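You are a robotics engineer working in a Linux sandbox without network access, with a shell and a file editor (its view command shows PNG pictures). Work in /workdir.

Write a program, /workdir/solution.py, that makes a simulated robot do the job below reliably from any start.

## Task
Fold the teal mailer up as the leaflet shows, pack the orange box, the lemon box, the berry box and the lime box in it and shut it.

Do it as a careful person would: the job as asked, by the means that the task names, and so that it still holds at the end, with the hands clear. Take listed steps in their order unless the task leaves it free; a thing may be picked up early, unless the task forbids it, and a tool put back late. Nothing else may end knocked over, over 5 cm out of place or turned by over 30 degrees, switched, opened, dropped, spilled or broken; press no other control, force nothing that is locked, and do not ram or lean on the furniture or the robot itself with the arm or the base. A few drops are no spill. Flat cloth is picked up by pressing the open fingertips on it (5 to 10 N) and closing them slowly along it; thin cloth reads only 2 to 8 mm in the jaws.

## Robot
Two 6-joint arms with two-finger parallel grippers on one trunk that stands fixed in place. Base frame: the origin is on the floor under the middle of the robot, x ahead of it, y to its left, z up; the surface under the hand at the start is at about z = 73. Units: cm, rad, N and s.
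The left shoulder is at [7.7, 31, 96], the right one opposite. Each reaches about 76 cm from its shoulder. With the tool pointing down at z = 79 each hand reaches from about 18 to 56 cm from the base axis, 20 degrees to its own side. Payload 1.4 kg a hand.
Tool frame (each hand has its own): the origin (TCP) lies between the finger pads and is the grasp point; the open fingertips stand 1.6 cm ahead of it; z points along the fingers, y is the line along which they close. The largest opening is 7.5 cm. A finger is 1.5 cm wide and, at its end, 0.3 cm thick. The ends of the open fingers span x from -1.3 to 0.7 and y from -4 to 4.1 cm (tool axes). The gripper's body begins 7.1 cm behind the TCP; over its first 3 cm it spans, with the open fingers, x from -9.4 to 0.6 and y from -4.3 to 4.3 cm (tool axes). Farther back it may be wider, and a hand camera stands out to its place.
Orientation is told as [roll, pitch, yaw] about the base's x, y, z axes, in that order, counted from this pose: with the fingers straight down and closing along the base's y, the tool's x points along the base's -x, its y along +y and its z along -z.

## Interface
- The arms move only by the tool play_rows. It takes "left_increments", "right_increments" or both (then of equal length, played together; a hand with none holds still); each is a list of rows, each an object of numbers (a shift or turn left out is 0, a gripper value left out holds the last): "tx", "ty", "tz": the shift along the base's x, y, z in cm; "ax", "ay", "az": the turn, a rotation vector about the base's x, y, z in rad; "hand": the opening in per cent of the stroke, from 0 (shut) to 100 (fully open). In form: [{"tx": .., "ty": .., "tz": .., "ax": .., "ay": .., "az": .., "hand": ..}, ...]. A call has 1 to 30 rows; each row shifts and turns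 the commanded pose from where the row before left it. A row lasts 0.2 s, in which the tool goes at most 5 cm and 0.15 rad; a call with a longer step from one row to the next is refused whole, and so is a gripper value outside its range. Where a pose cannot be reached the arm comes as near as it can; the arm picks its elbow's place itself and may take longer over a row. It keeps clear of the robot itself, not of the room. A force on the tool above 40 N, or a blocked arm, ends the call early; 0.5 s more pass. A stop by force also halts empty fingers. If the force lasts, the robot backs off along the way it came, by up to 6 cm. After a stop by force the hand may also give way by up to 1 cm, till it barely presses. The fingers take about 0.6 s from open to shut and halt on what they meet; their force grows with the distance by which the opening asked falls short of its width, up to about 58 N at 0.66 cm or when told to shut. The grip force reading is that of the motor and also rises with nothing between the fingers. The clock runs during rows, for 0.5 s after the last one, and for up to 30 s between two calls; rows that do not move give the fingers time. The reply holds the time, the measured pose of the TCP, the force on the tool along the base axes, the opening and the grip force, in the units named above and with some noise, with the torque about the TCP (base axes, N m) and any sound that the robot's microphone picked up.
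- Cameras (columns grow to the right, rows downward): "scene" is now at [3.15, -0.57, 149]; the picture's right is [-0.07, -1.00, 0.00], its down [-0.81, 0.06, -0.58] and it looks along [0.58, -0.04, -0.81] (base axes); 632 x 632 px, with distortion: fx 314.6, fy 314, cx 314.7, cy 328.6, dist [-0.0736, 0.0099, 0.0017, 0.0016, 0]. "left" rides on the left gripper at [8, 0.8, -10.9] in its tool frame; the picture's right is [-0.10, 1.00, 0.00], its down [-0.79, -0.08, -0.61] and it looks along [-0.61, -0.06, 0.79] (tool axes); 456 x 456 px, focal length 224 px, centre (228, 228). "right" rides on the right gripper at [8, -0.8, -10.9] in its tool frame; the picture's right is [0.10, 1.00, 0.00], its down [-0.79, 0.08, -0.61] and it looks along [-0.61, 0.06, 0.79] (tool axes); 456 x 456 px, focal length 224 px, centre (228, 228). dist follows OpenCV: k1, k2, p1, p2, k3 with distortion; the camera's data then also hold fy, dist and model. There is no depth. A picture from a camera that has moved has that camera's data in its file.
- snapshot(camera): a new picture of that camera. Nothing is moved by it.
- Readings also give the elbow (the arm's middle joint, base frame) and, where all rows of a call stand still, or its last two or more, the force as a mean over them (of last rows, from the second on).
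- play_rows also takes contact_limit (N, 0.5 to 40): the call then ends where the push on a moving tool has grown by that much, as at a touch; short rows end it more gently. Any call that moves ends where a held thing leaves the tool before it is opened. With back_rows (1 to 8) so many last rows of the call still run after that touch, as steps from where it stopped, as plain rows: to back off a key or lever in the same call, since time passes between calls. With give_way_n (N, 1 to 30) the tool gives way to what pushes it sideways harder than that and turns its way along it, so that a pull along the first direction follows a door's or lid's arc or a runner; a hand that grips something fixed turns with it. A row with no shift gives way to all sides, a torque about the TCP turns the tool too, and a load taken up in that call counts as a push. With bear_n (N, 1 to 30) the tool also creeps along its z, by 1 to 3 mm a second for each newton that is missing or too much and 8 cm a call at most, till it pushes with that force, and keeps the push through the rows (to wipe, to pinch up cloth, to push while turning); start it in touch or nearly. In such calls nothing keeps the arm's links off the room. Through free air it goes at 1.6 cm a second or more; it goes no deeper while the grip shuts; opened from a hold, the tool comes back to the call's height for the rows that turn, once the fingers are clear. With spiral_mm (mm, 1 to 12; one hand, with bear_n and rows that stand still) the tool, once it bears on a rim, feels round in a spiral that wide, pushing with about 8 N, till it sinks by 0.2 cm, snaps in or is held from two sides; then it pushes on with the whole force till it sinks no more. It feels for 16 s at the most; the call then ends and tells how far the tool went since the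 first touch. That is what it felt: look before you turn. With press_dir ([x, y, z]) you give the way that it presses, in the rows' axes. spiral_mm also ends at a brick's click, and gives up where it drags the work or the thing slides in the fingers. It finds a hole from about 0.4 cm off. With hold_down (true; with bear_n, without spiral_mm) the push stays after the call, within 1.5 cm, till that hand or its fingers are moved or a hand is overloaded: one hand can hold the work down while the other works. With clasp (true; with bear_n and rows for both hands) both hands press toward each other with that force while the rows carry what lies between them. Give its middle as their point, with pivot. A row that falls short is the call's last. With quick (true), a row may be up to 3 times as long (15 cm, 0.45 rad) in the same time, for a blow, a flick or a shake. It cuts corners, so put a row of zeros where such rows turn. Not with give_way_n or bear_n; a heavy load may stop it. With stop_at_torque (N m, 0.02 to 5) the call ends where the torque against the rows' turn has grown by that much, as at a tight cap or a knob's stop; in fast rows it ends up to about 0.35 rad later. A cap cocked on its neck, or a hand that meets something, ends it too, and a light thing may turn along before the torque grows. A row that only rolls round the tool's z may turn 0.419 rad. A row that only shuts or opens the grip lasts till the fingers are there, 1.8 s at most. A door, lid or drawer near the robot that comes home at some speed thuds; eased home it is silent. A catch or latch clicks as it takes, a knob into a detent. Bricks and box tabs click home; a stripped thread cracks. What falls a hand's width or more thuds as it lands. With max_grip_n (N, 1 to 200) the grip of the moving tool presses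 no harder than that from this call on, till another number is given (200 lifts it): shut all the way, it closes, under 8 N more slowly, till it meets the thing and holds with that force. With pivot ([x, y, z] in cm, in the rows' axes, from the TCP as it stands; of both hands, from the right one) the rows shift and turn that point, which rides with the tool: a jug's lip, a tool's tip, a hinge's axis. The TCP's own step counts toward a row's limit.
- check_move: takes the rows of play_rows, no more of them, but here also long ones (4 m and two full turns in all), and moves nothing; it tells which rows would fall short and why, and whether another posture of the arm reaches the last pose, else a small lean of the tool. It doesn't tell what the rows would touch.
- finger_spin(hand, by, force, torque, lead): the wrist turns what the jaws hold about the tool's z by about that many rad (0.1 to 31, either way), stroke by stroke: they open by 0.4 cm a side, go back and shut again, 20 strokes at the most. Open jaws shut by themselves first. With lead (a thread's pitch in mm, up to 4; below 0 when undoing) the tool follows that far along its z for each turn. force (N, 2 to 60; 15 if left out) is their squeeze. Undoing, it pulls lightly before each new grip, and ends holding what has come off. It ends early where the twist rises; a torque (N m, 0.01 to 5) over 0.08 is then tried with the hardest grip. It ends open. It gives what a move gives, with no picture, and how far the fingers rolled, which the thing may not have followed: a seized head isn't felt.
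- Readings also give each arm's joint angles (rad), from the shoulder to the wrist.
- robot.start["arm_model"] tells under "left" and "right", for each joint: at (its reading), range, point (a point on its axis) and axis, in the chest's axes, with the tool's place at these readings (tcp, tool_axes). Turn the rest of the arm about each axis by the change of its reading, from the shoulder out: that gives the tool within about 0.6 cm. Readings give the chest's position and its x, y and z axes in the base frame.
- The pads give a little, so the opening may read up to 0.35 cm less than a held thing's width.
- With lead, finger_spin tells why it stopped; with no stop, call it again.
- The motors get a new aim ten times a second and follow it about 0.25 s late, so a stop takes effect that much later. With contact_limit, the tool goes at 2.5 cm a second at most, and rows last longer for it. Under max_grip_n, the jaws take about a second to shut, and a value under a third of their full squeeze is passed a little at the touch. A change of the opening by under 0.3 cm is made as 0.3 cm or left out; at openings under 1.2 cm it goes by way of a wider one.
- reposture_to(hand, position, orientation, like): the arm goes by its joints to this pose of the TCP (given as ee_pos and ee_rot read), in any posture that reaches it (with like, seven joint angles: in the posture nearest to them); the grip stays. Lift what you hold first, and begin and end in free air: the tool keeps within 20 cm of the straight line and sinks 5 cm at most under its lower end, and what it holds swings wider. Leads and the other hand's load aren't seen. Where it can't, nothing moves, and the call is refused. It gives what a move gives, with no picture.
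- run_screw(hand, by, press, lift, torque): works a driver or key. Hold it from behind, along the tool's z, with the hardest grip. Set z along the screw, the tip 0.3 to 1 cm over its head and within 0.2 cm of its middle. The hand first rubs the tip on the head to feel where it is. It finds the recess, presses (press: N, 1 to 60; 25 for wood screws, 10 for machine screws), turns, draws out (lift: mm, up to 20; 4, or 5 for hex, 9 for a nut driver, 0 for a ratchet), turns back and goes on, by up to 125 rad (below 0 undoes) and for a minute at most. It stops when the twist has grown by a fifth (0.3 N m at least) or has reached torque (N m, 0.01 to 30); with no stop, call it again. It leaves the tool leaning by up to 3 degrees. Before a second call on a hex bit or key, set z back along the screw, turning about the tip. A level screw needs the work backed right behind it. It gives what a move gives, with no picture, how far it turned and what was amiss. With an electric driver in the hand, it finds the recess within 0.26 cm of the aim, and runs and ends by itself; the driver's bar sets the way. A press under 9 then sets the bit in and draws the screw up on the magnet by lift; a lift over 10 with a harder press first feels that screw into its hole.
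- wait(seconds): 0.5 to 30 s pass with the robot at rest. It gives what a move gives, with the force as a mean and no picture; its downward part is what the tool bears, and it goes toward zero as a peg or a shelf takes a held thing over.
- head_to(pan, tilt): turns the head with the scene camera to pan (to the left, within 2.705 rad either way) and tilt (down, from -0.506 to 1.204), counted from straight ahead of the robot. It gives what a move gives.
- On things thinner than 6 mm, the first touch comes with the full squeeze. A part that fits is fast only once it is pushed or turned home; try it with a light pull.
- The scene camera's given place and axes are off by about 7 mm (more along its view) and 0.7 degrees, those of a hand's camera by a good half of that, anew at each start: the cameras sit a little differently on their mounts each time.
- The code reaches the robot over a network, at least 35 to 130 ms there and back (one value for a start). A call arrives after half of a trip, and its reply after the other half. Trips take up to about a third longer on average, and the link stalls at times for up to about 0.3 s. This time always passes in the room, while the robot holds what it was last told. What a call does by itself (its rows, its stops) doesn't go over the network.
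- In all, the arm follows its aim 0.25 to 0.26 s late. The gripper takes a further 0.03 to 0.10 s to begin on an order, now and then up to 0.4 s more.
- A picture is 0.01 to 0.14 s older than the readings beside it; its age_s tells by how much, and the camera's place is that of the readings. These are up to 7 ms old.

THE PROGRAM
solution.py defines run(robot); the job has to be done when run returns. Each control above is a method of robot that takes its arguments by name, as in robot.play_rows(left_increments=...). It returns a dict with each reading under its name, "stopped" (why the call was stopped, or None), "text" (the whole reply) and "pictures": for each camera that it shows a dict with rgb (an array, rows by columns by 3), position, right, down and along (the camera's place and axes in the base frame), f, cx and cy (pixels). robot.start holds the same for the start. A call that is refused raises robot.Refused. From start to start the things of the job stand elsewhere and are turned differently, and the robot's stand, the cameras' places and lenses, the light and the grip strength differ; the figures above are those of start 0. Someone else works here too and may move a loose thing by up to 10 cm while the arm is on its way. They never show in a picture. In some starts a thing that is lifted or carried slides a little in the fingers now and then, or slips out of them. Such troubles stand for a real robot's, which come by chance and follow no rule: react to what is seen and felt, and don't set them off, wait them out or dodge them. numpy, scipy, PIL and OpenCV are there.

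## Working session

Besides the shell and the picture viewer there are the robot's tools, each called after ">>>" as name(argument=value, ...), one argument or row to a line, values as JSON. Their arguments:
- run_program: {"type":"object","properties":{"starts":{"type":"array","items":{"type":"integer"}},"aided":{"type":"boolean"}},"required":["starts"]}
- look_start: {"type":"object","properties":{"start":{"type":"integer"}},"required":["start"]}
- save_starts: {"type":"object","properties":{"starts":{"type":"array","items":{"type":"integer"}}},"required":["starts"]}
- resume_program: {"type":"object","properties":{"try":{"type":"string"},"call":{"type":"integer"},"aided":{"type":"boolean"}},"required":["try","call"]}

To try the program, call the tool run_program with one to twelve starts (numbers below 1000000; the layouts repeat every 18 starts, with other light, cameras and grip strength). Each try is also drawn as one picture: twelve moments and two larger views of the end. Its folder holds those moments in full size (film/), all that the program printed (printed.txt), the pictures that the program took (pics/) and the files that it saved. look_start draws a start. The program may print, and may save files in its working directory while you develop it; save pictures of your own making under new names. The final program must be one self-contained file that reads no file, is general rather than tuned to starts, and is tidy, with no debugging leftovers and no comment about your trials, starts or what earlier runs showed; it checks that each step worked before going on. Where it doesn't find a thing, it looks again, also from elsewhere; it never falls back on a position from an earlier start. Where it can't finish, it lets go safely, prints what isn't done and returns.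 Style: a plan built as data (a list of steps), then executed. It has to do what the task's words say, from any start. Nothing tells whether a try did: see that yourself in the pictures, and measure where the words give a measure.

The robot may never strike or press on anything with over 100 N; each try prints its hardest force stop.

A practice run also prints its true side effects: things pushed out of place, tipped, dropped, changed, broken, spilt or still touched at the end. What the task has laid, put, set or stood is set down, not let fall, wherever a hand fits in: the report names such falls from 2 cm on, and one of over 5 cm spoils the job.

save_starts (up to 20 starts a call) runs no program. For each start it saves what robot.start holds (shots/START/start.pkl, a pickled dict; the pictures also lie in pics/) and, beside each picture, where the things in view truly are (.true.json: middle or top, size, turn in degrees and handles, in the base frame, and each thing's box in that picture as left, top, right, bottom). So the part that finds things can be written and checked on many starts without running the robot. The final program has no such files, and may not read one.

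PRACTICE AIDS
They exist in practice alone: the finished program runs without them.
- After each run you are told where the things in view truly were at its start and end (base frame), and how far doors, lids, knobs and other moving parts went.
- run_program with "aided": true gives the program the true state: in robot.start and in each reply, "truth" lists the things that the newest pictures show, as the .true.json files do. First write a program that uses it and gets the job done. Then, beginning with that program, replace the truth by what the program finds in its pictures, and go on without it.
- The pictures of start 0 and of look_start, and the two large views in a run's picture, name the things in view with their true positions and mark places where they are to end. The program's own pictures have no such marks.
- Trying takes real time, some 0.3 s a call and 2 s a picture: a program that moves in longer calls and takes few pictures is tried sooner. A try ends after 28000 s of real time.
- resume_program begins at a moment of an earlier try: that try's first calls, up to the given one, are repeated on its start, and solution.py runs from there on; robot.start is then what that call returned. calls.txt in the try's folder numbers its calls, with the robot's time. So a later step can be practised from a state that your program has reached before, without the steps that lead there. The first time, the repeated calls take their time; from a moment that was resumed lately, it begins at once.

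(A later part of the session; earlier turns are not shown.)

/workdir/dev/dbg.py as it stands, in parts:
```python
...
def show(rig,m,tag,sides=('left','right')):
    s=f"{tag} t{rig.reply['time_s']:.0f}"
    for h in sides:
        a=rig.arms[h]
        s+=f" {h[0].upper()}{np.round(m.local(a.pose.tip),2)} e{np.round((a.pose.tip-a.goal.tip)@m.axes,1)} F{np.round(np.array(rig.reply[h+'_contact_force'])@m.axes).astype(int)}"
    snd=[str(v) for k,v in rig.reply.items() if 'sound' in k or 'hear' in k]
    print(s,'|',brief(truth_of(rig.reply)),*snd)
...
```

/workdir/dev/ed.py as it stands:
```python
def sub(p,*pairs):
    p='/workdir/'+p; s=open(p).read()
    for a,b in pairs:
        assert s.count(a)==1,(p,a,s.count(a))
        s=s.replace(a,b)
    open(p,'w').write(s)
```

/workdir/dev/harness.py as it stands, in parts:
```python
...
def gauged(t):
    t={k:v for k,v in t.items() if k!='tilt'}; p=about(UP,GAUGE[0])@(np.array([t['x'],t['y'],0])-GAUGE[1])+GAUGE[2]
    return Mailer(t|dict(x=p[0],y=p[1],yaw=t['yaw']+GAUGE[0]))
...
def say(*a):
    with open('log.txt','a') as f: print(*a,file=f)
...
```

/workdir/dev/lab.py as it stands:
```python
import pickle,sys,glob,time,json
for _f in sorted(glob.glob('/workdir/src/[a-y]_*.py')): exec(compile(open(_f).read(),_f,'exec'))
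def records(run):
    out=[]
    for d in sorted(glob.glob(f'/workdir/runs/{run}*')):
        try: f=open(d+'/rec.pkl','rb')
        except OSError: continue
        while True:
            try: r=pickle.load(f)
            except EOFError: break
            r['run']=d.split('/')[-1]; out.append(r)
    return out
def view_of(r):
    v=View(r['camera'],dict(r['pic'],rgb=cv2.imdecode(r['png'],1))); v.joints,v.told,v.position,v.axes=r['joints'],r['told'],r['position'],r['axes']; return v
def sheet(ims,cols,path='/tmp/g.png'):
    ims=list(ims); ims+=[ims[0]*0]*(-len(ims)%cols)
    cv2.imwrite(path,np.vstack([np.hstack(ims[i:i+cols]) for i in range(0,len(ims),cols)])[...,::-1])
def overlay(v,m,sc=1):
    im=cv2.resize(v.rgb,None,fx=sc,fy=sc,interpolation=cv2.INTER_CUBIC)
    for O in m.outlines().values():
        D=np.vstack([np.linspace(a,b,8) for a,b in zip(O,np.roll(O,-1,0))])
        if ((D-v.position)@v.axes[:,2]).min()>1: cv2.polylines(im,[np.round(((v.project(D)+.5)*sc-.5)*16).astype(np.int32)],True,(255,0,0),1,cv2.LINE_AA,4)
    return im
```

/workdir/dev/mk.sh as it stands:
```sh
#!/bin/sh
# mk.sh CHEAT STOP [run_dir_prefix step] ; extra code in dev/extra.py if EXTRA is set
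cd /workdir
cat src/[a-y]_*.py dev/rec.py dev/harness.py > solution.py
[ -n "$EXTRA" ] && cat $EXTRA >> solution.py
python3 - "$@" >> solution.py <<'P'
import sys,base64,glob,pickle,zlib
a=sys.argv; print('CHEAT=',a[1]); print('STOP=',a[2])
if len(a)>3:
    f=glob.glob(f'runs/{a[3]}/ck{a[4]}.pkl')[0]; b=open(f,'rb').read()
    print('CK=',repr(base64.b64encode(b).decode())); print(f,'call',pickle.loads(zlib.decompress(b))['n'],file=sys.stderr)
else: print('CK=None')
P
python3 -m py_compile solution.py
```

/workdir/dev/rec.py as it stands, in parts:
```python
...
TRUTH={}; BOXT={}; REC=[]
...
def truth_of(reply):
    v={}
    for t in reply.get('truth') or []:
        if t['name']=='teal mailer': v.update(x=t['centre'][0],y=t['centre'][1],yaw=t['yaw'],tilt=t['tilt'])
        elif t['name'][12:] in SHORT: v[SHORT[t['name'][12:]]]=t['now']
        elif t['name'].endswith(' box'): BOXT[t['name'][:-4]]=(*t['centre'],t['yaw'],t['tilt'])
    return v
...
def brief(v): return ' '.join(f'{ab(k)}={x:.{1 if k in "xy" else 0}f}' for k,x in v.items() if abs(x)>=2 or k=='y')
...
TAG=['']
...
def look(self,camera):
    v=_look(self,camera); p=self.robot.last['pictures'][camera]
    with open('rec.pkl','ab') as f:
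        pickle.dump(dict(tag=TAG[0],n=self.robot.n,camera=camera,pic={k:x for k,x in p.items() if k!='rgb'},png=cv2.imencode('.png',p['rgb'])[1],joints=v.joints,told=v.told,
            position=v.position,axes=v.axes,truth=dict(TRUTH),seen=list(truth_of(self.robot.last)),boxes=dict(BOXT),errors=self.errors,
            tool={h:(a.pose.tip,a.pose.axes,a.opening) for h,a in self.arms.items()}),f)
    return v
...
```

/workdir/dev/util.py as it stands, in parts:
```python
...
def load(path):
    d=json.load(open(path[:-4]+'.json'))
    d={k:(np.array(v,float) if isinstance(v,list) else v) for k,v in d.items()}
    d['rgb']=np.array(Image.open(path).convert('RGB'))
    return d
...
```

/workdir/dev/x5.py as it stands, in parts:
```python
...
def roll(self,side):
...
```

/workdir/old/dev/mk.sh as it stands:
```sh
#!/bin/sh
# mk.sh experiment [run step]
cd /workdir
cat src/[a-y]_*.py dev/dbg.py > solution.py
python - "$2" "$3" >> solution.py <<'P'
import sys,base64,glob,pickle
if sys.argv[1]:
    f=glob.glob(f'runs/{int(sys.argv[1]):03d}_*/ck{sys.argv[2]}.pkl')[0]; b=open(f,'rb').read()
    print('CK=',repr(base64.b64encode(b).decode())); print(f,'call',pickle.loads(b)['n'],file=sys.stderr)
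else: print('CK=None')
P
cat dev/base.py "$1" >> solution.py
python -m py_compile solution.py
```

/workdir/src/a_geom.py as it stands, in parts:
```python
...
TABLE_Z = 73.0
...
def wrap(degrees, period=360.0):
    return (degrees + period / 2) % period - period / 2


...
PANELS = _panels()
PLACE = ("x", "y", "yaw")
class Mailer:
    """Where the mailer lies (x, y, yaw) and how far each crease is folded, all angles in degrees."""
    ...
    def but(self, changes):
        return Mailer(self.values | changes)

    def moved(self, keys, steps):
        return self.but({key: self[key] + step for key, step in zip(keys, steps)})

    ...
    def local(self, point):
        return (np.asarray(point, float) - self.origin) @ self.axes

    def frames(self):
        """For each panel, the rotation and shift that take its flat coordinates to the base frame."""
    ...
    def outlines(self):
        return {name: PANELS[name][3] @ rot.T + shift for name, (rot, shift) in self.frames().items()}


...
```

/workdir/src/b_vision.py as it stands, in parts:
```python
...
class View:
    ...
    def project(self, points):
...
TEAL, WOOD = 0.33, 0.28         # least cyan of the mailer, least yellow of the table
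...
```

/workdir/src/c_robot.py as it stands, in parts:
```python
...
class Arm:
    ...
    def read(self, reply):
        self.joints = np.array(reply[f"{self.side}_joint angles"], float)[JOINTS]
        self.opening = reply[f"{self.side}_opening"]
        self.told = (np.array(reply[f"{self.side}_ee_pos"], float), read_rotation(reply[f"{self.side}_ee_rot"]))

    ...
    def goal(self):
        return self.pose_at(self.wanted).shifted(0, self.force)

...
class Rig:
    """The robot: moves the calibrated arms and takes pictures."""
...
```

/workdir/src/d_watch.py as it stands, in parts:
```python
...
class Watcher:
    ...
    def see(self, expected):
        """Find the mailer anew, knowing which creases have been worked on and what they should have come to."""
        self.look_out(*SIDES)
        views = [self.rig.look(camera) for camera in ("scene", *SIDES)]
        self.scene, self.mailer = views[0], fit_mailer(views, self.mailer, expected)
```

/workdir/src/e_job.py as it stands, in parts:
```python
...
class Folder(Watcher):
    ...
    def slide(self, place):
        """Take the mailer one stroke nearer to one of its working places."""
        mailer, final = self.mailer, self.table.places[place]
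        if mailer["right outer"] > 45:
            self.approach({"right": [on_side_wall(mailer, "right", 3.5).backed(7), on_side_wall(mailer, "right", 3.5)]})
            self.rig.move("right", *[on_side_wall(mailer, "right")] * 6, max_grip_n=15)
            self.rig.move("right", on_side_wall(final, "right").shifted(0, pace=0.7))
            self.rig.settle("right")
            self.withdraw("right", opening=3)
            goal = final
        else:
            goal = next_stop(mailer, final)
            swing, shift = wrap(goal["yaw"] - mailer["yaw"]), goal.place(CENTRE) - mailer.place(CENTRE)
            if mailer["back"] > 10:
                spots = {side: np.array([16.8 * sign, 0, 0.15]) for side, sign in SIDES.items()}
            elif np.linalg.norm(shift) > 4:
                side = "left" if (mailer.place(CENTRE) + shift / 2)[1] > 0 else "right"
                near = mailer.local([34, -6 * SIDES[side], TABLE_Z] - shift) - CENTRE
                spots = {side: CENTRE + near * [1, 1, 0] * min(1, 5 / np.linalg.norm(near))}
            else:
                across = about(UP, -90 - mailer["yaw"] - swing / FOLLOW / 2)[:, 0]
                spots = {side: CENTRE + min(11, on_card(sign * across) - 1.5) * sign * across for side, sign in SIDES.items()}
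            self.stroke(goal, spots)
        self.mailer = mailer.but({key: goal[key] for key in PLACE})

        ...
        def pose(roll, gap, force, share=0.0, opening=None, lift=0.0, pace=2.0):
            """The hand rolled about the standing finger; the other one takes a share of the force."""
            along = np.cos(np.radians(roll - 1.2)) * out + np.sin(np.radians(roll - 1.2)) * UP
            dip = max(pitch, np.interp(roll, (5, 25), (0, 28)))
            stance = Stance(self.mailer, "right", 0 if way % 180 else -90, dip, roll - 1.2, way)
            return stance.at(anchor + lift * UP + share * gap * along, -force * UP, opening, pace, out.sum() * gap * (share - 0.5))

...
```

```bash
cd /workdir; cat > dev/show.py <<'EOF'
exec(open('/workdir/dev/lab.py').read())
# show.py run n1 n2 ... : the three pictures of each see at or after these calls
R=records(sys.argv[1]); ims=[]
for n in map(int,sys.argv[2:]):
    i=next(i for i,r in enumerate(R) if r['n']>=n and [x['camera'] for x in R[i:i+3]]==['scene','left','right'])
    for r in R[i:i+3]:
        im=view_of(r).rgb
        im=cv2.resize(im[200:428,202:430],(400,400),interpolation=cv2.INTER_CUBIC) if r['camera']=='scene' else cv2.resize(im[::-1,::-1][90:390,78:378],(400,400),interpolation=cv2.INTER_CUBIC)
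        ims.append(im)
    print(r['n'],r['tag'],[[ab for ab in x['seen'] if ab in('back','lid','front')] for x in R[i:i+3]])
sheet(ims,3)
EOF
python3 dev/show.py 078_start5 172 203
```

```text
175 raise_back [[], [], []]
206 raise_back [[], [], []]
```

View /tmp/g.png

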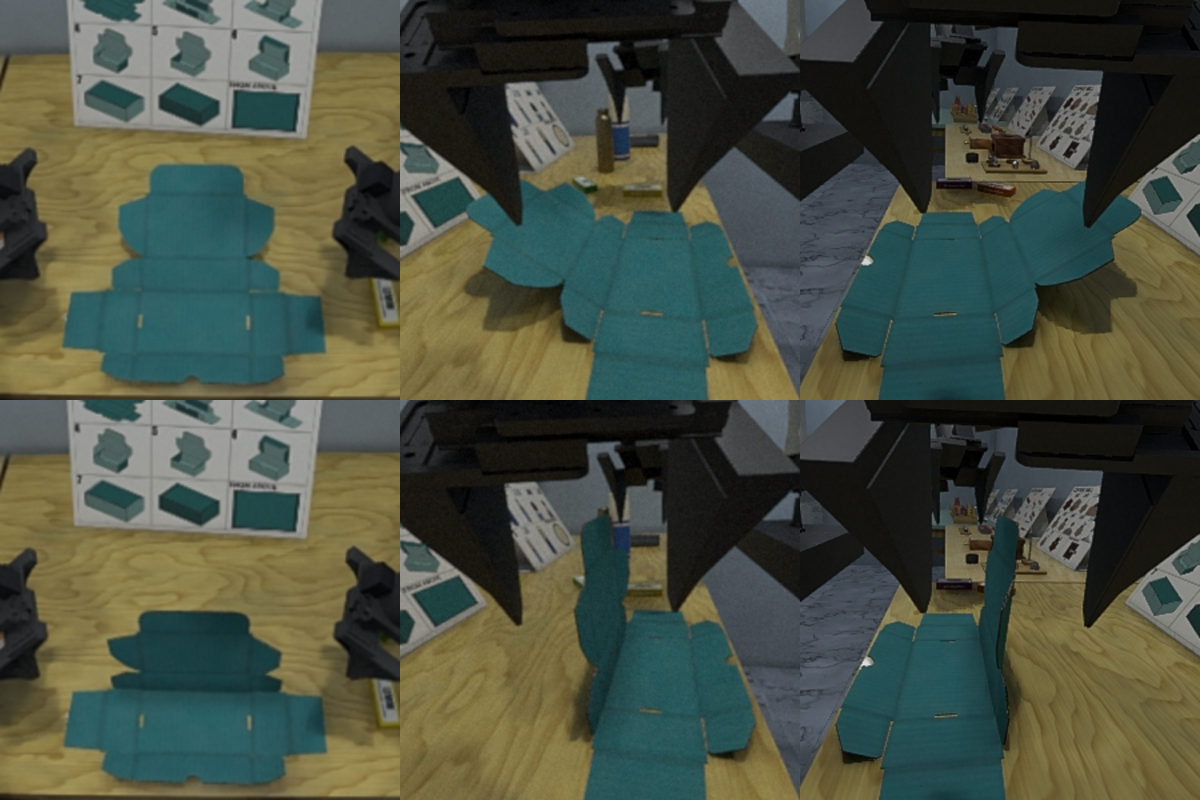

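```bash
cd /workdir; cat > src/b_wstate.py <<'EOF'


# ---------------------------------------------------------------- the mailer's state from pictures

def _borders(spacing=0.7):
    """Points along all cut edges and creases: panel's number, flat place, direction, and whether on the panel's crease."""
    def on_crease(point, name):
        _, hinge, axis, outline = PANELS[name]
        return np.linalg.norm(np.cross(point - hinge, axis)) < 0.01 and cv2.pointPolygonTest(
            np.float32(outline[:, :2]), tuple(point[:2]), True) > -0.02

    rows = []
    for number, (name, (parent, _, _, outline)) in enumerate(PANELS.items()):
        for a, b in zip(outline, np.roll(outline, -1, 0)):
            count = int(np.linalg.norm(b - a) / spacing + 0.3)
            for point in a + np.outer((np.arange(count) + 0.5) / max(count, 1), b - a):
                if not any(on_crease(point, child) for child in PANELS if PANELS[child][0] == name):
                    rows.append((number, point, (b - a) / count, bool(parent) and on_crease(point, name)))
    return map(np.array, zip(*rows))


def _panel_map(cell=0.05):
    """The number of the panel at each place of the flat blank."""
    numbers = np.full((int(50 / cell),) * 2, -1, np.int16)
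    for number, (*_, outline) in enumerate(PANELS.values()):
        cv2.fillPoly(numbers, [np.round((outline[:, 1::-1] + 25) / cell).astype(np.int32)], number)
    return lambda places: numbers[tuple(np.clip((np.moveaxis(places, -1, 0) + 25) / cell + 0.5, 0, len(numbers) - 1).astype(int))]


OWNER, BORDER, ALONG, IS_CREASE = _borders()
PANEL_AT = _panel_map()
CORNERS = np.vstack([outline for *_, outline in PANELS.values()])
CORNER_OWNER = np.repeat(np.arange(len(PANELS)), [len(outline) for *_, outline in PANELS.values()])
CORNER_SPLITS = np.flatnonzero(np.diff(CORNER_OWNER)) + 1


class Evidence:
    """What one picture tells about the mailer: where it is teal, and where the teal ends or changes its shade."""

    def __init__(self, view):
        self.view = view
        teal = np.clip((view.cyan - 0.15) / 0.3, 0, 1)
        light = view.smooth.max(2)
        hand = (light < 0.55 * np.median(light[view.yellow > WOOD])) & (view.yellow < 0.6 * WOOD) & (view.cyan < 0.2)
        known = 1 - cv2.dilate(np.float32(hand), np.ones((3, 3)))
        self.area = np.float32(known * (2 * teal - 1))
        inside = cv2.erode(np.float32(teal > 0.8), np.ones((3, 3)))
        shade = np.log(cv2.GaussianBlur(view.smooth[..., 1:].mean(2), (0, 0), 0.6) + 4)
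        slopes = [gain * cv2.Sobel(image, cv2.CV_32F, *axis, ksize=1) / 2
                  for image, gain in ((cv2.GaussianBlur(teal, (0, 0), 1.0), 2.5 * known), (shade, 20 * inside)) for axis in ((1, 0), (0, 1))]
        self.slopes, self.known = np.dstack(slopes), known

    def score(self, corners, points, along, weights, rots, shifts, flat, nudge):
        view, mask = self.view, np.zeros(self.area.shape, np.uint8)
        for outline in np.split(np.round((view.project(corners) + nudge) * 16).astype(np.int32), CORNER_SPLITS):
            cv2.fillPoly(mask, [outline], 1, shift=4)
        eye = np.einsum("kij,ki->kj", rots, view.position - shifts)[:, None]
        crossing = (flat[..., 2] * eye[..., 2] < 0) & (np.abs(flat[..., 2]) > 0.1)
        panel, index = np.nonzero(crossing)
        near, far = flat[crossing], eye[panel, 0]
        hits = near[:, :2] + (near[:, 2] / (near[:, 2] - far[:, 2]))[:, None] * (far - near)[:, :2]
        weights = weights.copy()
        weights[index[PANEL_AT(hits) == panel]] = 0
        pixels = view.project(points)
        across = (view.project(points + along) - pixels)[:, ::-1] * [1, -1]
        length = np.linalg.norm(across, axis=1) + 1e-6
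        place = np.float32(pixels + nudge)[None]
        slopes, known = (cv2.remap(image, place, None, cv2.INTER_LINEAR)[0] for image in (self.slopes, self.known))
        steep = np.abs((slopes.reshape(-1, 2, 2) * across[:, None]).sum(2)).max(1) / length
        area = cv2.mean(self.area, mask)[0] * cv2.countNonZero(mask)
        return 0.3 * area + (weights * length * (steep / (0.6 + steep) * 1.6 - 0.35 * known)).sum()


def likeness(evidence, mailer, nudges):
    """How well the pictures, each shifted by some pixels, show a mailer in this state."""
    rots, shifts = map(np.array, zip(*mailer.frames().values()))
    points = np.einsum("nij,nj->ni", rots[OWNER], BORDER) + shifts[OWNER]
    along = np.einsum("nij,nj->ni", rots[OWNER], ALONG)
    corners = np.einsum("nij,nj->ni", rots[CORNER_OWNER], CORNERS) + shifts[CORNER_OWNER]
    bends = np.abs([mailer.values.get(name, 0) for name in PANELS])
    weights = np.where(IS_CREASE, np.clip(bends[OWNER] / 30 - 0.5, 0, 1), 1.0)
    flat = (points - shifts[:, None]) @ rots
    return sum(e.score(corners, points, along, weights, rots, shifts, flat, nudge) for e, nudge in zip(evidence, nudges))


def climb(score, x, lines):
    """Move x to the best of each line's offsets in turn; gives x and its score."""
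    best = score(x)
    for offsets in lines:
        scores = [score(x + offset) for offset in offsets]
        if max(scores) > best:
            x, best = x + offsets[np.argmax(scores)], max(scores)
    return x, best


def fit_mailer(views, before, expected):
    """The mailer's state in the pictures; the values named in `expected` have been worked on and may be anything."""
    evidence, guess = [Evidence(view) for view in views], before.but(expected)
    keys = [*PLACE, *list(PANELS)[1:]]
    axis = dict(zip(keys + [0, 1, 2, 3], np.eye(len(keys) + 4)))
    spreads = np.array([10, 10, 30] + [12 if key in expected else 5 for key in keys[3:]] + [1.5] * 4)

    def score(x):
        nudges = [np.zeros(2), *x[-4:].reshape(2, 2)]
        return likeness(evidence, guess.moved(keys, x), nudges) - 3 * np.log1p((x / spreads) ** 2).sum() - (x[-4:] ** 2).sum()

    def lines(directions, step, count):
        return [np.outer(step * np.r_[-count:0, 1:count + 1], direction) for direction in directions]

    places = [0.15 * axis["x"], 0.15 * axis["y"], 0.6 * axis["yaw"]]
    creases = {key: axis[key] + axis.get(key.replace("inner", "rim"), 0) * key.endswith("inner") for key in keys[3:] if "rim" not in key}
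    creases = {key: direction / (2.5 if key in ("back", "lid") or "inner" in key else 1) for key, direction in creases.items()}
    counter = [axis[a] - axis[b] for a, b in (("back", "lid"), ("lid", "tuck"), ("left outer", "left rim"), ("right outer", "right rim"))]
    worked = [direction for key, direction in creases.items() if key in expected]
    starts = [np.zeros(len(axis)), np.array([before[key] - guess[key] for key in keys] + [0] * 4)][:1 + bool(expected)]
    rough = lines(places, 10, 7) + lines(places, 3, 3) + lines(worked, 6, 20) + lines(places, 1.5, 2) + lines(worked, 2.5, 3)
    x, _ = max((climb(score, x, rough) for x in starts), key=lambda fit: fit[1])
    fine = [*places, *(0.4 * axis[k] for k in range(4))]
    for step, count in ((4, 6), (2, 2), (0.8, 2)):
        x, _ = climb(score, x, lines(fine, step / 3, 2) + lines([*creases.values(), *counter], step, count))
    return guess.moved(keys, climb(score, x, lines(fine, 0.15, 2))[0])
EOF
cat >> dev/lab.py <<'EOF'
def ab(k): return ''.join(w[0] for w in k.split()) if ' ' in k else k
def sees(run):
    for d in sorted(glob.glob(f'/workdir/runs/{run}*')):
        R={r['n']:r for r in records(d.split('/')[-1]) if r['run']==d.split('/')[-1]}
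        try: f=open(d+'/see.pkl','rb')
        except OSError: continue
        while True:
            try: s=pickle.load(f)
            except EOFError: break
            s['recs']=[R[n] for n in range(s['n']-2,s['n']+1)]; s['fresh']={k for r in s['recs'] for k in r['seen']}; s['run']=d.split('/')[-1]
            yield s
def errs(m,s,lim=3):
    return ' '.join(f'{ab(k)}{wrap(m[k]-x):+.{2 if k in ("x","y") else 1 if k=="yaw" else 0}f}' for k,x in (s['truth'] or {}).items() if k in s['fresh'] and abs(wrap(m[k]-x))>(0.1 if k in 'xy' else 0.6 if k=='yaw' else lim))
def state(m): return ' '.join(f'{ab(k)}={x:.0f}' for k,x in m.values.items() if abs(x)>=3 and k not in PLACE)
def crops(views,m,size=400):
    out=[]
    for v in views:
        im=overlay(v,m,3) if m else cv2.resize(v.rgb,None,fx=3,fy=3,interpolation=cv2.INTER_CUBIC)
        P=np.vstack(list((m or M0).outlines().values())); p=v.project(P); c=(p.min(0)+p.max(0))/2*3; h=np.ptp(p,axis=0).max()*1.5+30
        im=cv2.resize(cv2.getRectSubPix(im,(int(2*h),)*2,tuple(c)),(size,size),interpolation=cv2.INTER_AREA)
        out.append(im if v.camera=='scene' else im[::-1,::-1])
    return out
EOF
cat > /tmp/t5.py <<'EOF'
exec(open('/workdir/dev/lab.py').read())
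m=None; last=None
for s in sees(sys.argv[1]):
    V=[view_of(r) for r in s['recs']]; t0=time.time()
    b=Mailer(s['before'])
    if last==s['run']: b=b.but({k:x for k,x in m.values.items() if k not in PLACE})
    m=fit_mailer(V,b,s['expected']); last=s['run']
    print(s['run'][4:],s['n'],s['tag'],'|',state(m),'| ERR',errs(m,s),'t%.0f'%(time.time()-t0))
EOF
python3 /tmp/t5.py 078_start0 > /tmp/a.txt 2>&1 & python3 /tmp/t5.py 078_start5; wait; cat /tmp/a.txt
```

```text
start5 63 slide first | front=-3 lbe=-4 lo=-4 | ERR lbe-4 lo-4 y-0.10 t2
start5 94 lift_edge front | lo=-4 | ERR lo-4 x+0.30 y-0.10 t2
start5 111 lift_edge front | lo=-4 lr=4 li=4 | ERR lo-4 lr+4 li+4 x+0.26 t2
start5 127 lift_edge front | front=23 lo=-4 lr=4 li=4 | ERR lo-4 lr+4 li+4 x+0.15 t2
start5 145 lift_edge right wing | front=21 lo=-4 lr=4 li=4 lw=5 rbe=4 rw=26 | ERR lo-4 lr+4 li+4 rbe+4 x+0.22 y-0.12 t2
start5 175 raise_back | front=22 back=35 lid=-3 tuck=5 lbe=4 lo=-4 lr=4 li=4 lw=4 rbe=4 rw=22 | ERR lo-4 lr+4 li+3 lw+3 rbe+4 rw+5 x+0.18 y-0.13 t3
start5 206 raise_back | front=24 back=85 lo=-4 lr=5 li=5 rw=23 | ERR lo-4 lr+5 li+5 x+0.23 t3
start5 239 raise_back | front=24 back=86 tuck=3 lo=-4 lr=4 li=4 rw=23 | ERR lo-4 lr+4 li+4 x+0.10 y-0.13 t2
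start0 64 slide first | lw=4 | ERR x+0.24 t2
start0 95 lift_edge front | lfe=4 lbe=3 lw=4 | ERR lfe+4 lbe+3 x+0.13 t2
start0 113 lift_edge front | front=15 lw=3 rfe=4 rr=4 rw=4 | ERR rfe+4 rr+4 x+0.22 y-0.13 t2
start0 131 lift_edge right wing | front=17 lbe=3 lw=5 rbe=5 rr=4 rw=22 | ERR rbe+4 rr+3 x+0.10 y-0.20 t2
start0 164 raise_back | front=19 back=19 lbe=4 lw=4 rr=5 ri=3 rw=48 | ERR rr+5 ri+3 rw+7 y-0.13 t3
start0 184 crease_back | front=19 back=20 lw=4 rr=6 ri=4 rw=46 | ERR lw+3 rr+6 ri+4 rw+9 y-0.22 t2
start0 203 crease_back | front=16 back=20 lw=4 rr=6 ri=4 rw=46 | ERR lw+3 rr+6 ri+4 rw+9 x+0.22 y-0.22 t2
start0 221 crease_back | front=17 back=19 lw=5 rr=6 ri=4 rw=46 | ERR lw+5 rr+6 ri+4 rw+9 x+0.13 y-0.23 t2
```

```bash
cd /workdir; python3 - <<'EOF'
exec(open('dev/ed.py').read())
sub('src/b_wstate.py',('''        teal = np.clip((view.cyan - 0.15) / 0.3, 0, 1)
''','''        core, near = np.uint8(view.cyan > TEAL), np.ones((5, 5))
        low, high = cv2.erode(view.contrast, near), cv2.dilate(view.contrast, near)
        teal = np.where(cv2.erode(core, near), 1, cv2.dilate(core, near) * (view.contrast - low) / (high - low + 1e-3))
'''),('np.float32(teal > 0.8)','np.float32(core)'),('cv2.GaussianBlur(teal, (0, 0), 1.0)','cv2.GaussianBlur(np.float32(teal), (0, 0), 0.7)'))
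EOF
python3 /tmp/t5.py 078_start0 > /tmp/a.txt 2>&1 & python3 /tmp/t5.py 078_start5; wait; cat /tmp/a.txt
```

```text
start5 63 slide first | lfe=-4 lo=-4 lr=3 li=3 | ERR lfe-4 lo-4 lr+3 li+3 y-0.10 t2
start5 94 lift_edge front | lo=-4 lr=4 li=4 | ERR lo-4 lr+4 li+4 t2
start5 111 lift_edge front | lo=-4 lr=4 li=4 | ERR lo-4 lr+4 li+4 y-0.10 t2
start5 127 lift_edge front | front=18 lo=-3 | ERR lo-3 x+0.33 t2
start5 145 lift_edge right wing | front=20 lo=-3 rw=24 | ERR lo-3 x+0.22 t2
start5 175 raise_back | front=20 back=37 lid=-6 lo=-3 rw=16 | ERR lo-3 x+0.23 y-0.13 t3
start5 206 raise_back | front=22 back=86 rw=20 | ERR x+0.23 t3
start5 239 raise_back | front=24 back=85 lw=3 rw=21 | ERR x+0.10 t3
start0 64 slide first | rfe=3 | ERR rfe+3 t1
start0 95 lift_edge front | rfe=3 rw=4 | ERR rfe+3 x+0.13 t2
start0 113 lift_edge front | front=12 rbe=4 rw=5 | ERR rbe+3 x+0.22 y-0.13 t2
start0 131 lift_edge right wing | front=15 rbe=4 rw=20 | ERR rbe+3 x+0.10 t2
start0 164 raise_back | front=15 back=20 lfe=4 rfe=4 rw=44 | ERR rfe+4 rw+4 x-0.10 t2
start0 184 crease_back | front=15 back=20 lfe=5 lbe=4 lw=4 rfe=4 rbe=4 rw=44 | ERR lw+3 rbe+4 rw+8 t2
start0 203 crease_back | front=15 back=20 lfe=5 lbe=4 lw=4 rfe=3 rw=44 | ERR lbe+3 lw+3 rw+8 t3
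start0 221 crease_back | front=16 back=20 lfe=5 lbe=4 lw=4 rw=44 | ERR lbe+3 lw+3 rw+8 t3
```

```bash
cd /workdir; python3 - <<'EOF'
exec(open('dev/ed.py').read())
sub('src/b_wstate.py',('''    return sum(e.score(corners, points, along, weights, rots, shifts, flat, nudge) for e, nudge in zip(evidence, nudges))
''','''    sunk = np.maximum(TABLE_Z - corners[:, 2], 0).sum()
    return sum(e.score(corners, points, along, weights, rots, shifts, flat, nudge) for e, nudge in zip(evidence, nudges)) - 20 * sunk
'''))
EOF
cat > dev/peek.py <<'EOF'
_move2=Rig.move
def move(rig,side,*poses,**o):
    if not TAG[0].startswith(PEEK[0]) or side not in PEEK[2]: return _move2(rig,side,*poses,**o)
    for k in range(0,len(poses),PEEK[1]):
        _move2(rig,side,*poses[k:k+PEEK[1]],**o); t={}; tag=TAG[0]; TAG[0]='peek'
        for c in PEEK[3]: rig.look(c); t.update(truth_of(rig.robot.last))
        TAG[0]=tag; a=rig.arms[side]; m=gauged(TRUTH)
        say('   ',rig.robot.n,side[0],m.local(a.pose.tip).round(1),((a.pose.tip-a.goal.tip)@m.axes).round(1),'o%.1f'%a.opening,brief(t))
Rig.move=move
EOF
cat > dev/film.py <<'EOF'
exec(open('/workdir/dev/lab.py').read())
# film.py run camera n0 n1 step [cols size x0 y0 w]
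a=sys.argv; R=[r for r in records(a[1]) if r['camera']==a[2] and int(a[3])<=r['n']<=int(a[4])][::int(a[5])]
cols,size,x0,y0,w=map(int,a[6:11]) if len(a)>6 else (5,260,212,210,208) if a[2]=='scene' else (5,260,0,0,456)
ims=[]
for r in R:
    im=cv2.resize(view_of(r).rgb[y0:y0+w,x0:x0+w],(size,size),interpolation=cv2.INTER_CUBIC); im=(255*(im/255)**.7).astype(np.uint8)
    cv2.putText(im,str(r['n']),(3,14),0,.5,(255,0,0),1); ims.append(im)
sheet(ims,cols)
EOF
(cat dev/peek.py; echo "PEEK=('raise_back',4,['right'],['scene'])") > /tmp/x.py; EXTRA=/tmp/x.py sh dev/mk.sh 0 7 078_start0 6
```

```text
runs/078_start0/ck6.pkl call 131
```

>>> resume_program(
  try="078_start0",
  call=131,
  aided=true,
)

```text
start 0: the program ran to its end; ended at 394 s after 139 calls; force stops 1, the hardest at 40 N; side effects: none; picture: runs/079_start0/film.png
truly, at the start (base frame, cm): teal mailer middle [37.1, -0.8, 73.1], turned -73.0 degrees; orange box middle [58.7, 29.6, 73.9], turned -70.0 degrees; teal mailer inside top [37.4, -0.7, 73.2], turned -73.0 degrees; lemon box middle [55.3, -36.3, 73.9], turned -177.0 degrees; berry box middle [52.1, 15.4, 74.1], turned 45.0 degrees; lime box middle [53.8, -25.6, 73.9], turned -147.0 degrees; teal mailer right front ear middle [33.1, -12.6, 73.1], turned to -0.0 degrees (shut 90.0, open 0.0); teal mailer right inner wall middle [41.8, -16.3, 73.1], turned to -0.0 degrees (shut 90.0, open 0.0); teal mailer right wall top middle [41.1, -13.7, 73.1], turned to -0.0 degrees (shut 90.0, open 0.0); teal mailer right outer wall middle [40.2, -11.1, 73.1], turned to -0.0 degrees (shut 90.0, open 0.0); teal mailer right back ear middle [47.0, -8.3, 73.1], turned to 0.0 degrees (shut 90.0, open 0.0); teal mailer front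 wall middle [30.0, -2.9, 73.1], turned to -0.0 degrees (shut 90.0, open 0.0); teal mailer back wall middle [44.1, 1.4, 73.1], turned to -0.0 degrees (shut 90.0, open 0.0); mill crank middle [44.0, 50.3, 76.1], turned -90.0 degrees; teal mailer right lid wing middle [54.0, -5.3, 73.1], turned to 0.0 degrees (shut 90.0, open 0.0); ring burr middle [38.5, 58.5, 74.3], turned -120.0 degrees
truly, at the end (base frame, cm): teal mailer middle [34.6, -1.2, 73.1], turned -93.0 degrees; orange box middle [58.7, 29.6, 73.9], turned -70.0 degrees; teal mailer inside top [35.0, -1.2, 73.2], turned -93.0 degrees; lemon box middle [55.3, -36.3, 73.9], turned -177.0 degrees; berry box middle [37.5, 27.1, 73.9], turned 0.0 degrees; lime box middle [37.7, -28.4, 73.9], turned -180.0 degrees; cracked liner middle [44.5, -49.0, 81.7], turned 90.0 degrees; flask cup middle [42.5, -65.0, 89.6], turned -90.0 degrees; mill crank middle [44.0, 50.3, 76.1], turned -90.0 degrees; ring burr middle [38.5, 58.5, 74.3], turned -120.0 degrees; domed thumb nut middle [50.0, 47.0, 75.0], turned 90.0 degrees; flask casing middle [42.5, -65.0, 80.5], turned -90.0 degrees; teal mailer right inner wall middle [33.8, -17.3, 73.1], turned to -0.0 degrees (shut 90.0, open 0.0); teal mailer right lid wing middle [39.1, -10.5, 83.0], turned to 21.2 degrees (shut 90.0, open 0.0); parts board middle [50.0, 50.0, 74.1], turned -90.0 degrees; setting wheel middle [50.0, 53.3, 74.4], turned 90.0 degrees
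truly, parts that move: teal mailer right front ear turns from 90 (shut) to 0 (open) degrees: -0 at the start, -0 to -0 on the way, -0 at the end; teal mailer right inner wall turns from 90 (shut) to 0 (open) degrees: -0 at the start, -0 to -0 on the way, -0 at the end; teal mailer right wall top turns from 90 (shut) to 0 (open) degrees: -0 at the start, -0 to 0.6 on the way, 0.3 at the end; teal mailer right outer wall turns from 90 (shut) to 0 (open) degrees: -0 at the start, -0.5 to 0.7 on the way, 0 at the end; teal mailer right back ear turns from 90 (shut) to 0 (open) degrees: 0 at the start, -7.8 to 0.4 on the way, -1.3 at the end; teal mailer front wall turns from 90 (shut) to 0 (open) degrees: -0 at the start, -0 to 30.9 on the way, 15.6 at the end; teal mailer back wall turns from 90 (shut) to 0 (open) degrees: -0 at the start, -0.2 to 144.3 on the way, 85.1 at the end; teal mailer right lid wing turns from 90 (shut) to 0 (open) degrees: 0 at the start, 0 to 42.2 on the way, 21.2 at the end
DONE 7
c 270 cpu 8 {'raise_back': 2}
```

```bash
cd /workdir; cut -c1-130 runs/079_start0/log.txt | head -34; python3 dev/film.py 079 scene 140 195 1
```

```text
== 6 c132
[c132 t227] raise_back
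    145 r [ 9.  14.5  0.5] [ 0.5  0.  -0.4] o0.0 x=34.5 y=-0.9 yaw=-92 rw=40 front=16
    147 r [ 8.9 13.8  3.1] [ 0.6  0.2 -0.8] o0.0 x=34.5 y=-0.9 yaw=-92 rw=42 front=16 lid=5 back=13
    149 r [ 8.9 12.2  5.8] [ 0.6  0.6 -0.5] o0.0 x=34.5 y=-0.9 yaw=-92 rw=38 front=16 lid=7 back=32
    151 r [8.7 9.5 7.7] [ 0.5  0.4 -0.2] o0.0 x=34.5 y=-1.0 yaw=-92 rw=38 front=16 lid=7 back=54
    153 r [8.5 6.1 8.5] [ 0.3  0.  -0.1] o0.0 x=34.5 y=-1.0 yaw=-92 rw=31 front=16 lid=7 back=78
    155 r [8.3 4.  8.3] [0.1 0.  0. ] o0.0 x=34.5 y=-1.0 yaw=-92 rw=28 front=16 lid=7 back=94
    158 r [8.3 6.4 8.6] [0.1 0.4 0.1] o0.0 x=34.5 y=-1.0 yaw=-92 rw=23 front=16 lid=4 back=81
    160 r [8.3 9.2 8. ] [0.1 0.3 0.1] o0.0 x=34.5 y=-1.0 yaw=-92 rw=22 front=16 lid=2 back=64
    162 r [ 8.3 11.4  6.7] [0.1 0.1 0.2] o0.0 x=34.6 y=-1.0 yaw=-92 rw=22 front=16 back=52
    164 r [ 8.3 12.1  6.2] [0.1 0.2 0.1] o0.0 x=34.6 y=-1.0 yaw=-92 rw=21 front=16 back=48
    174 r [8.2 9.9 7.5] [ 0.  -0.1  0.1] o0.0 x=34.6 y=-1.0 yaw=-92 rw=24 back=57
    176 r [8.2 6.9 8.5] [ 0.  -0.2  0.1] o0.0 x=34.6 y=-1.0 yaw=-92 rw=24 back=77
    178 r [6.7 3.9 7.3] [ 0.1 -0.4 -0.1] o0.0 x=34.6 y=-0.9 yaw=-92 tilt=9 li=3 lr=4 rw=29 lo=3 back=47
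    180 r [5.5 1.9 5.5] [ 0.4 -0.7 -0.3] o0.0 x=34.6 y=-0.8 yaw=-92 tilt=12 li=4 lr=5 lo=3 back=43
    182 r [5.5 0.2 4.3] [ 0.4 -0.8 -0.4] o0.0 x=34.6 y=-0.8 yaw=-92 tilt=12 li=4 lr=5 lo=3 back=49 front=16
    184 r [ 5.4 -1.   2.6] [ 0.5 -1.  -0.6] o0.0 x=34.6 y=-1.0 yaw=-92 front=16 back=46
    187 r [4.9 1.  4.5] [-0.   0.3  0.1] o0.0 x=34.6 y=-1.0 yaw=-92 back=46 rw=20
    189 r [4.8 2.4 5.7] [-0.1  0.2  0.1] o0.0 x=34.6 y=-1.0 yaw=-92 back=44 rw=20
    191 r [4.8 4.3 6.3] [-0.1  0.2  0.1] o0.0 x=34.6 y=-1.0 yaw=-92 back=37 rw=17
    193 r [4.9 6.5 6.1] [-0.1  0.2  0.2] o0.0 x=34.6 y=-1.0 yaw=-92 rw=16 back=30
    195 r [13.9  7.1  8.2] [-0.1  0.2  0.5] o0.0 x=34.6 y=-1.0 yaw=-92 rw=15
     -> front=16 back=37 lid=-6 lbe=2 rfe=-2 rr=2 ri=2 rw=18 x=35.2 y=-1.0 yaw=-92 ERR back+7 lid-4
[c201 t306] raise_back
    213 r [ 8.7 14.1  0.3] [ 0.1 -0.2 -0.6] o0.0 x=34.6 y=-1.1 yaw=-92 rw=16 front=16 back=34
    215 r [ 8.5 13.4  3.4] [ 0.1 -0.1 -0.5] o0.0 x=34.6 y=-1.1 yaw=-92 rw=16 front=16 back=36
    217 r [ 8.5 11.4  5.8] [ 0.1 -0.2 -0.5] o0.0 x=34.6 y=-1.1 yaw=-92 rw=23 front=16 back=48
    219 r [8.4 8.6 7.5] [ 0.  -0.3 -0.4] o0.0 x=34.6 y=-1.1 yaw=-92 rw=24 front=16 back=65
    221 r [8.4 5.7 8.2] [ 0.  -0.3 -0.4] o0.0 x=34.6 y=-1.1 yaw=-92 rw=24 front=16 lid=2 back=84
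    223 r [8.4 3.6 7.9] [ 0.  -0.3 -0.4] o0.0 x=34.6 y=-1.1 yaw=-92 rw=24 front=16 lid=3
    226 r [8.4 6.1 8.2] [ 0.   0.2 -0.3] o0.0 x=34.6 y=-1.1 yaw=-92 rw=23 front=16 lid=3 back=82
    228 r [8.4 8.9 7.6] [ 0.   0.1 -0.4] o0.0 x=34.6 y=-1.1 yaw=-92 rw=22 front=16 lid=2 back=64
    230 r [ 8.4 11.3  6.2] [ 0.  -0.  -0.3] o0.0 x=34.6 y=-1.1 yaw=-92 rw=21 front=16 back=51
```

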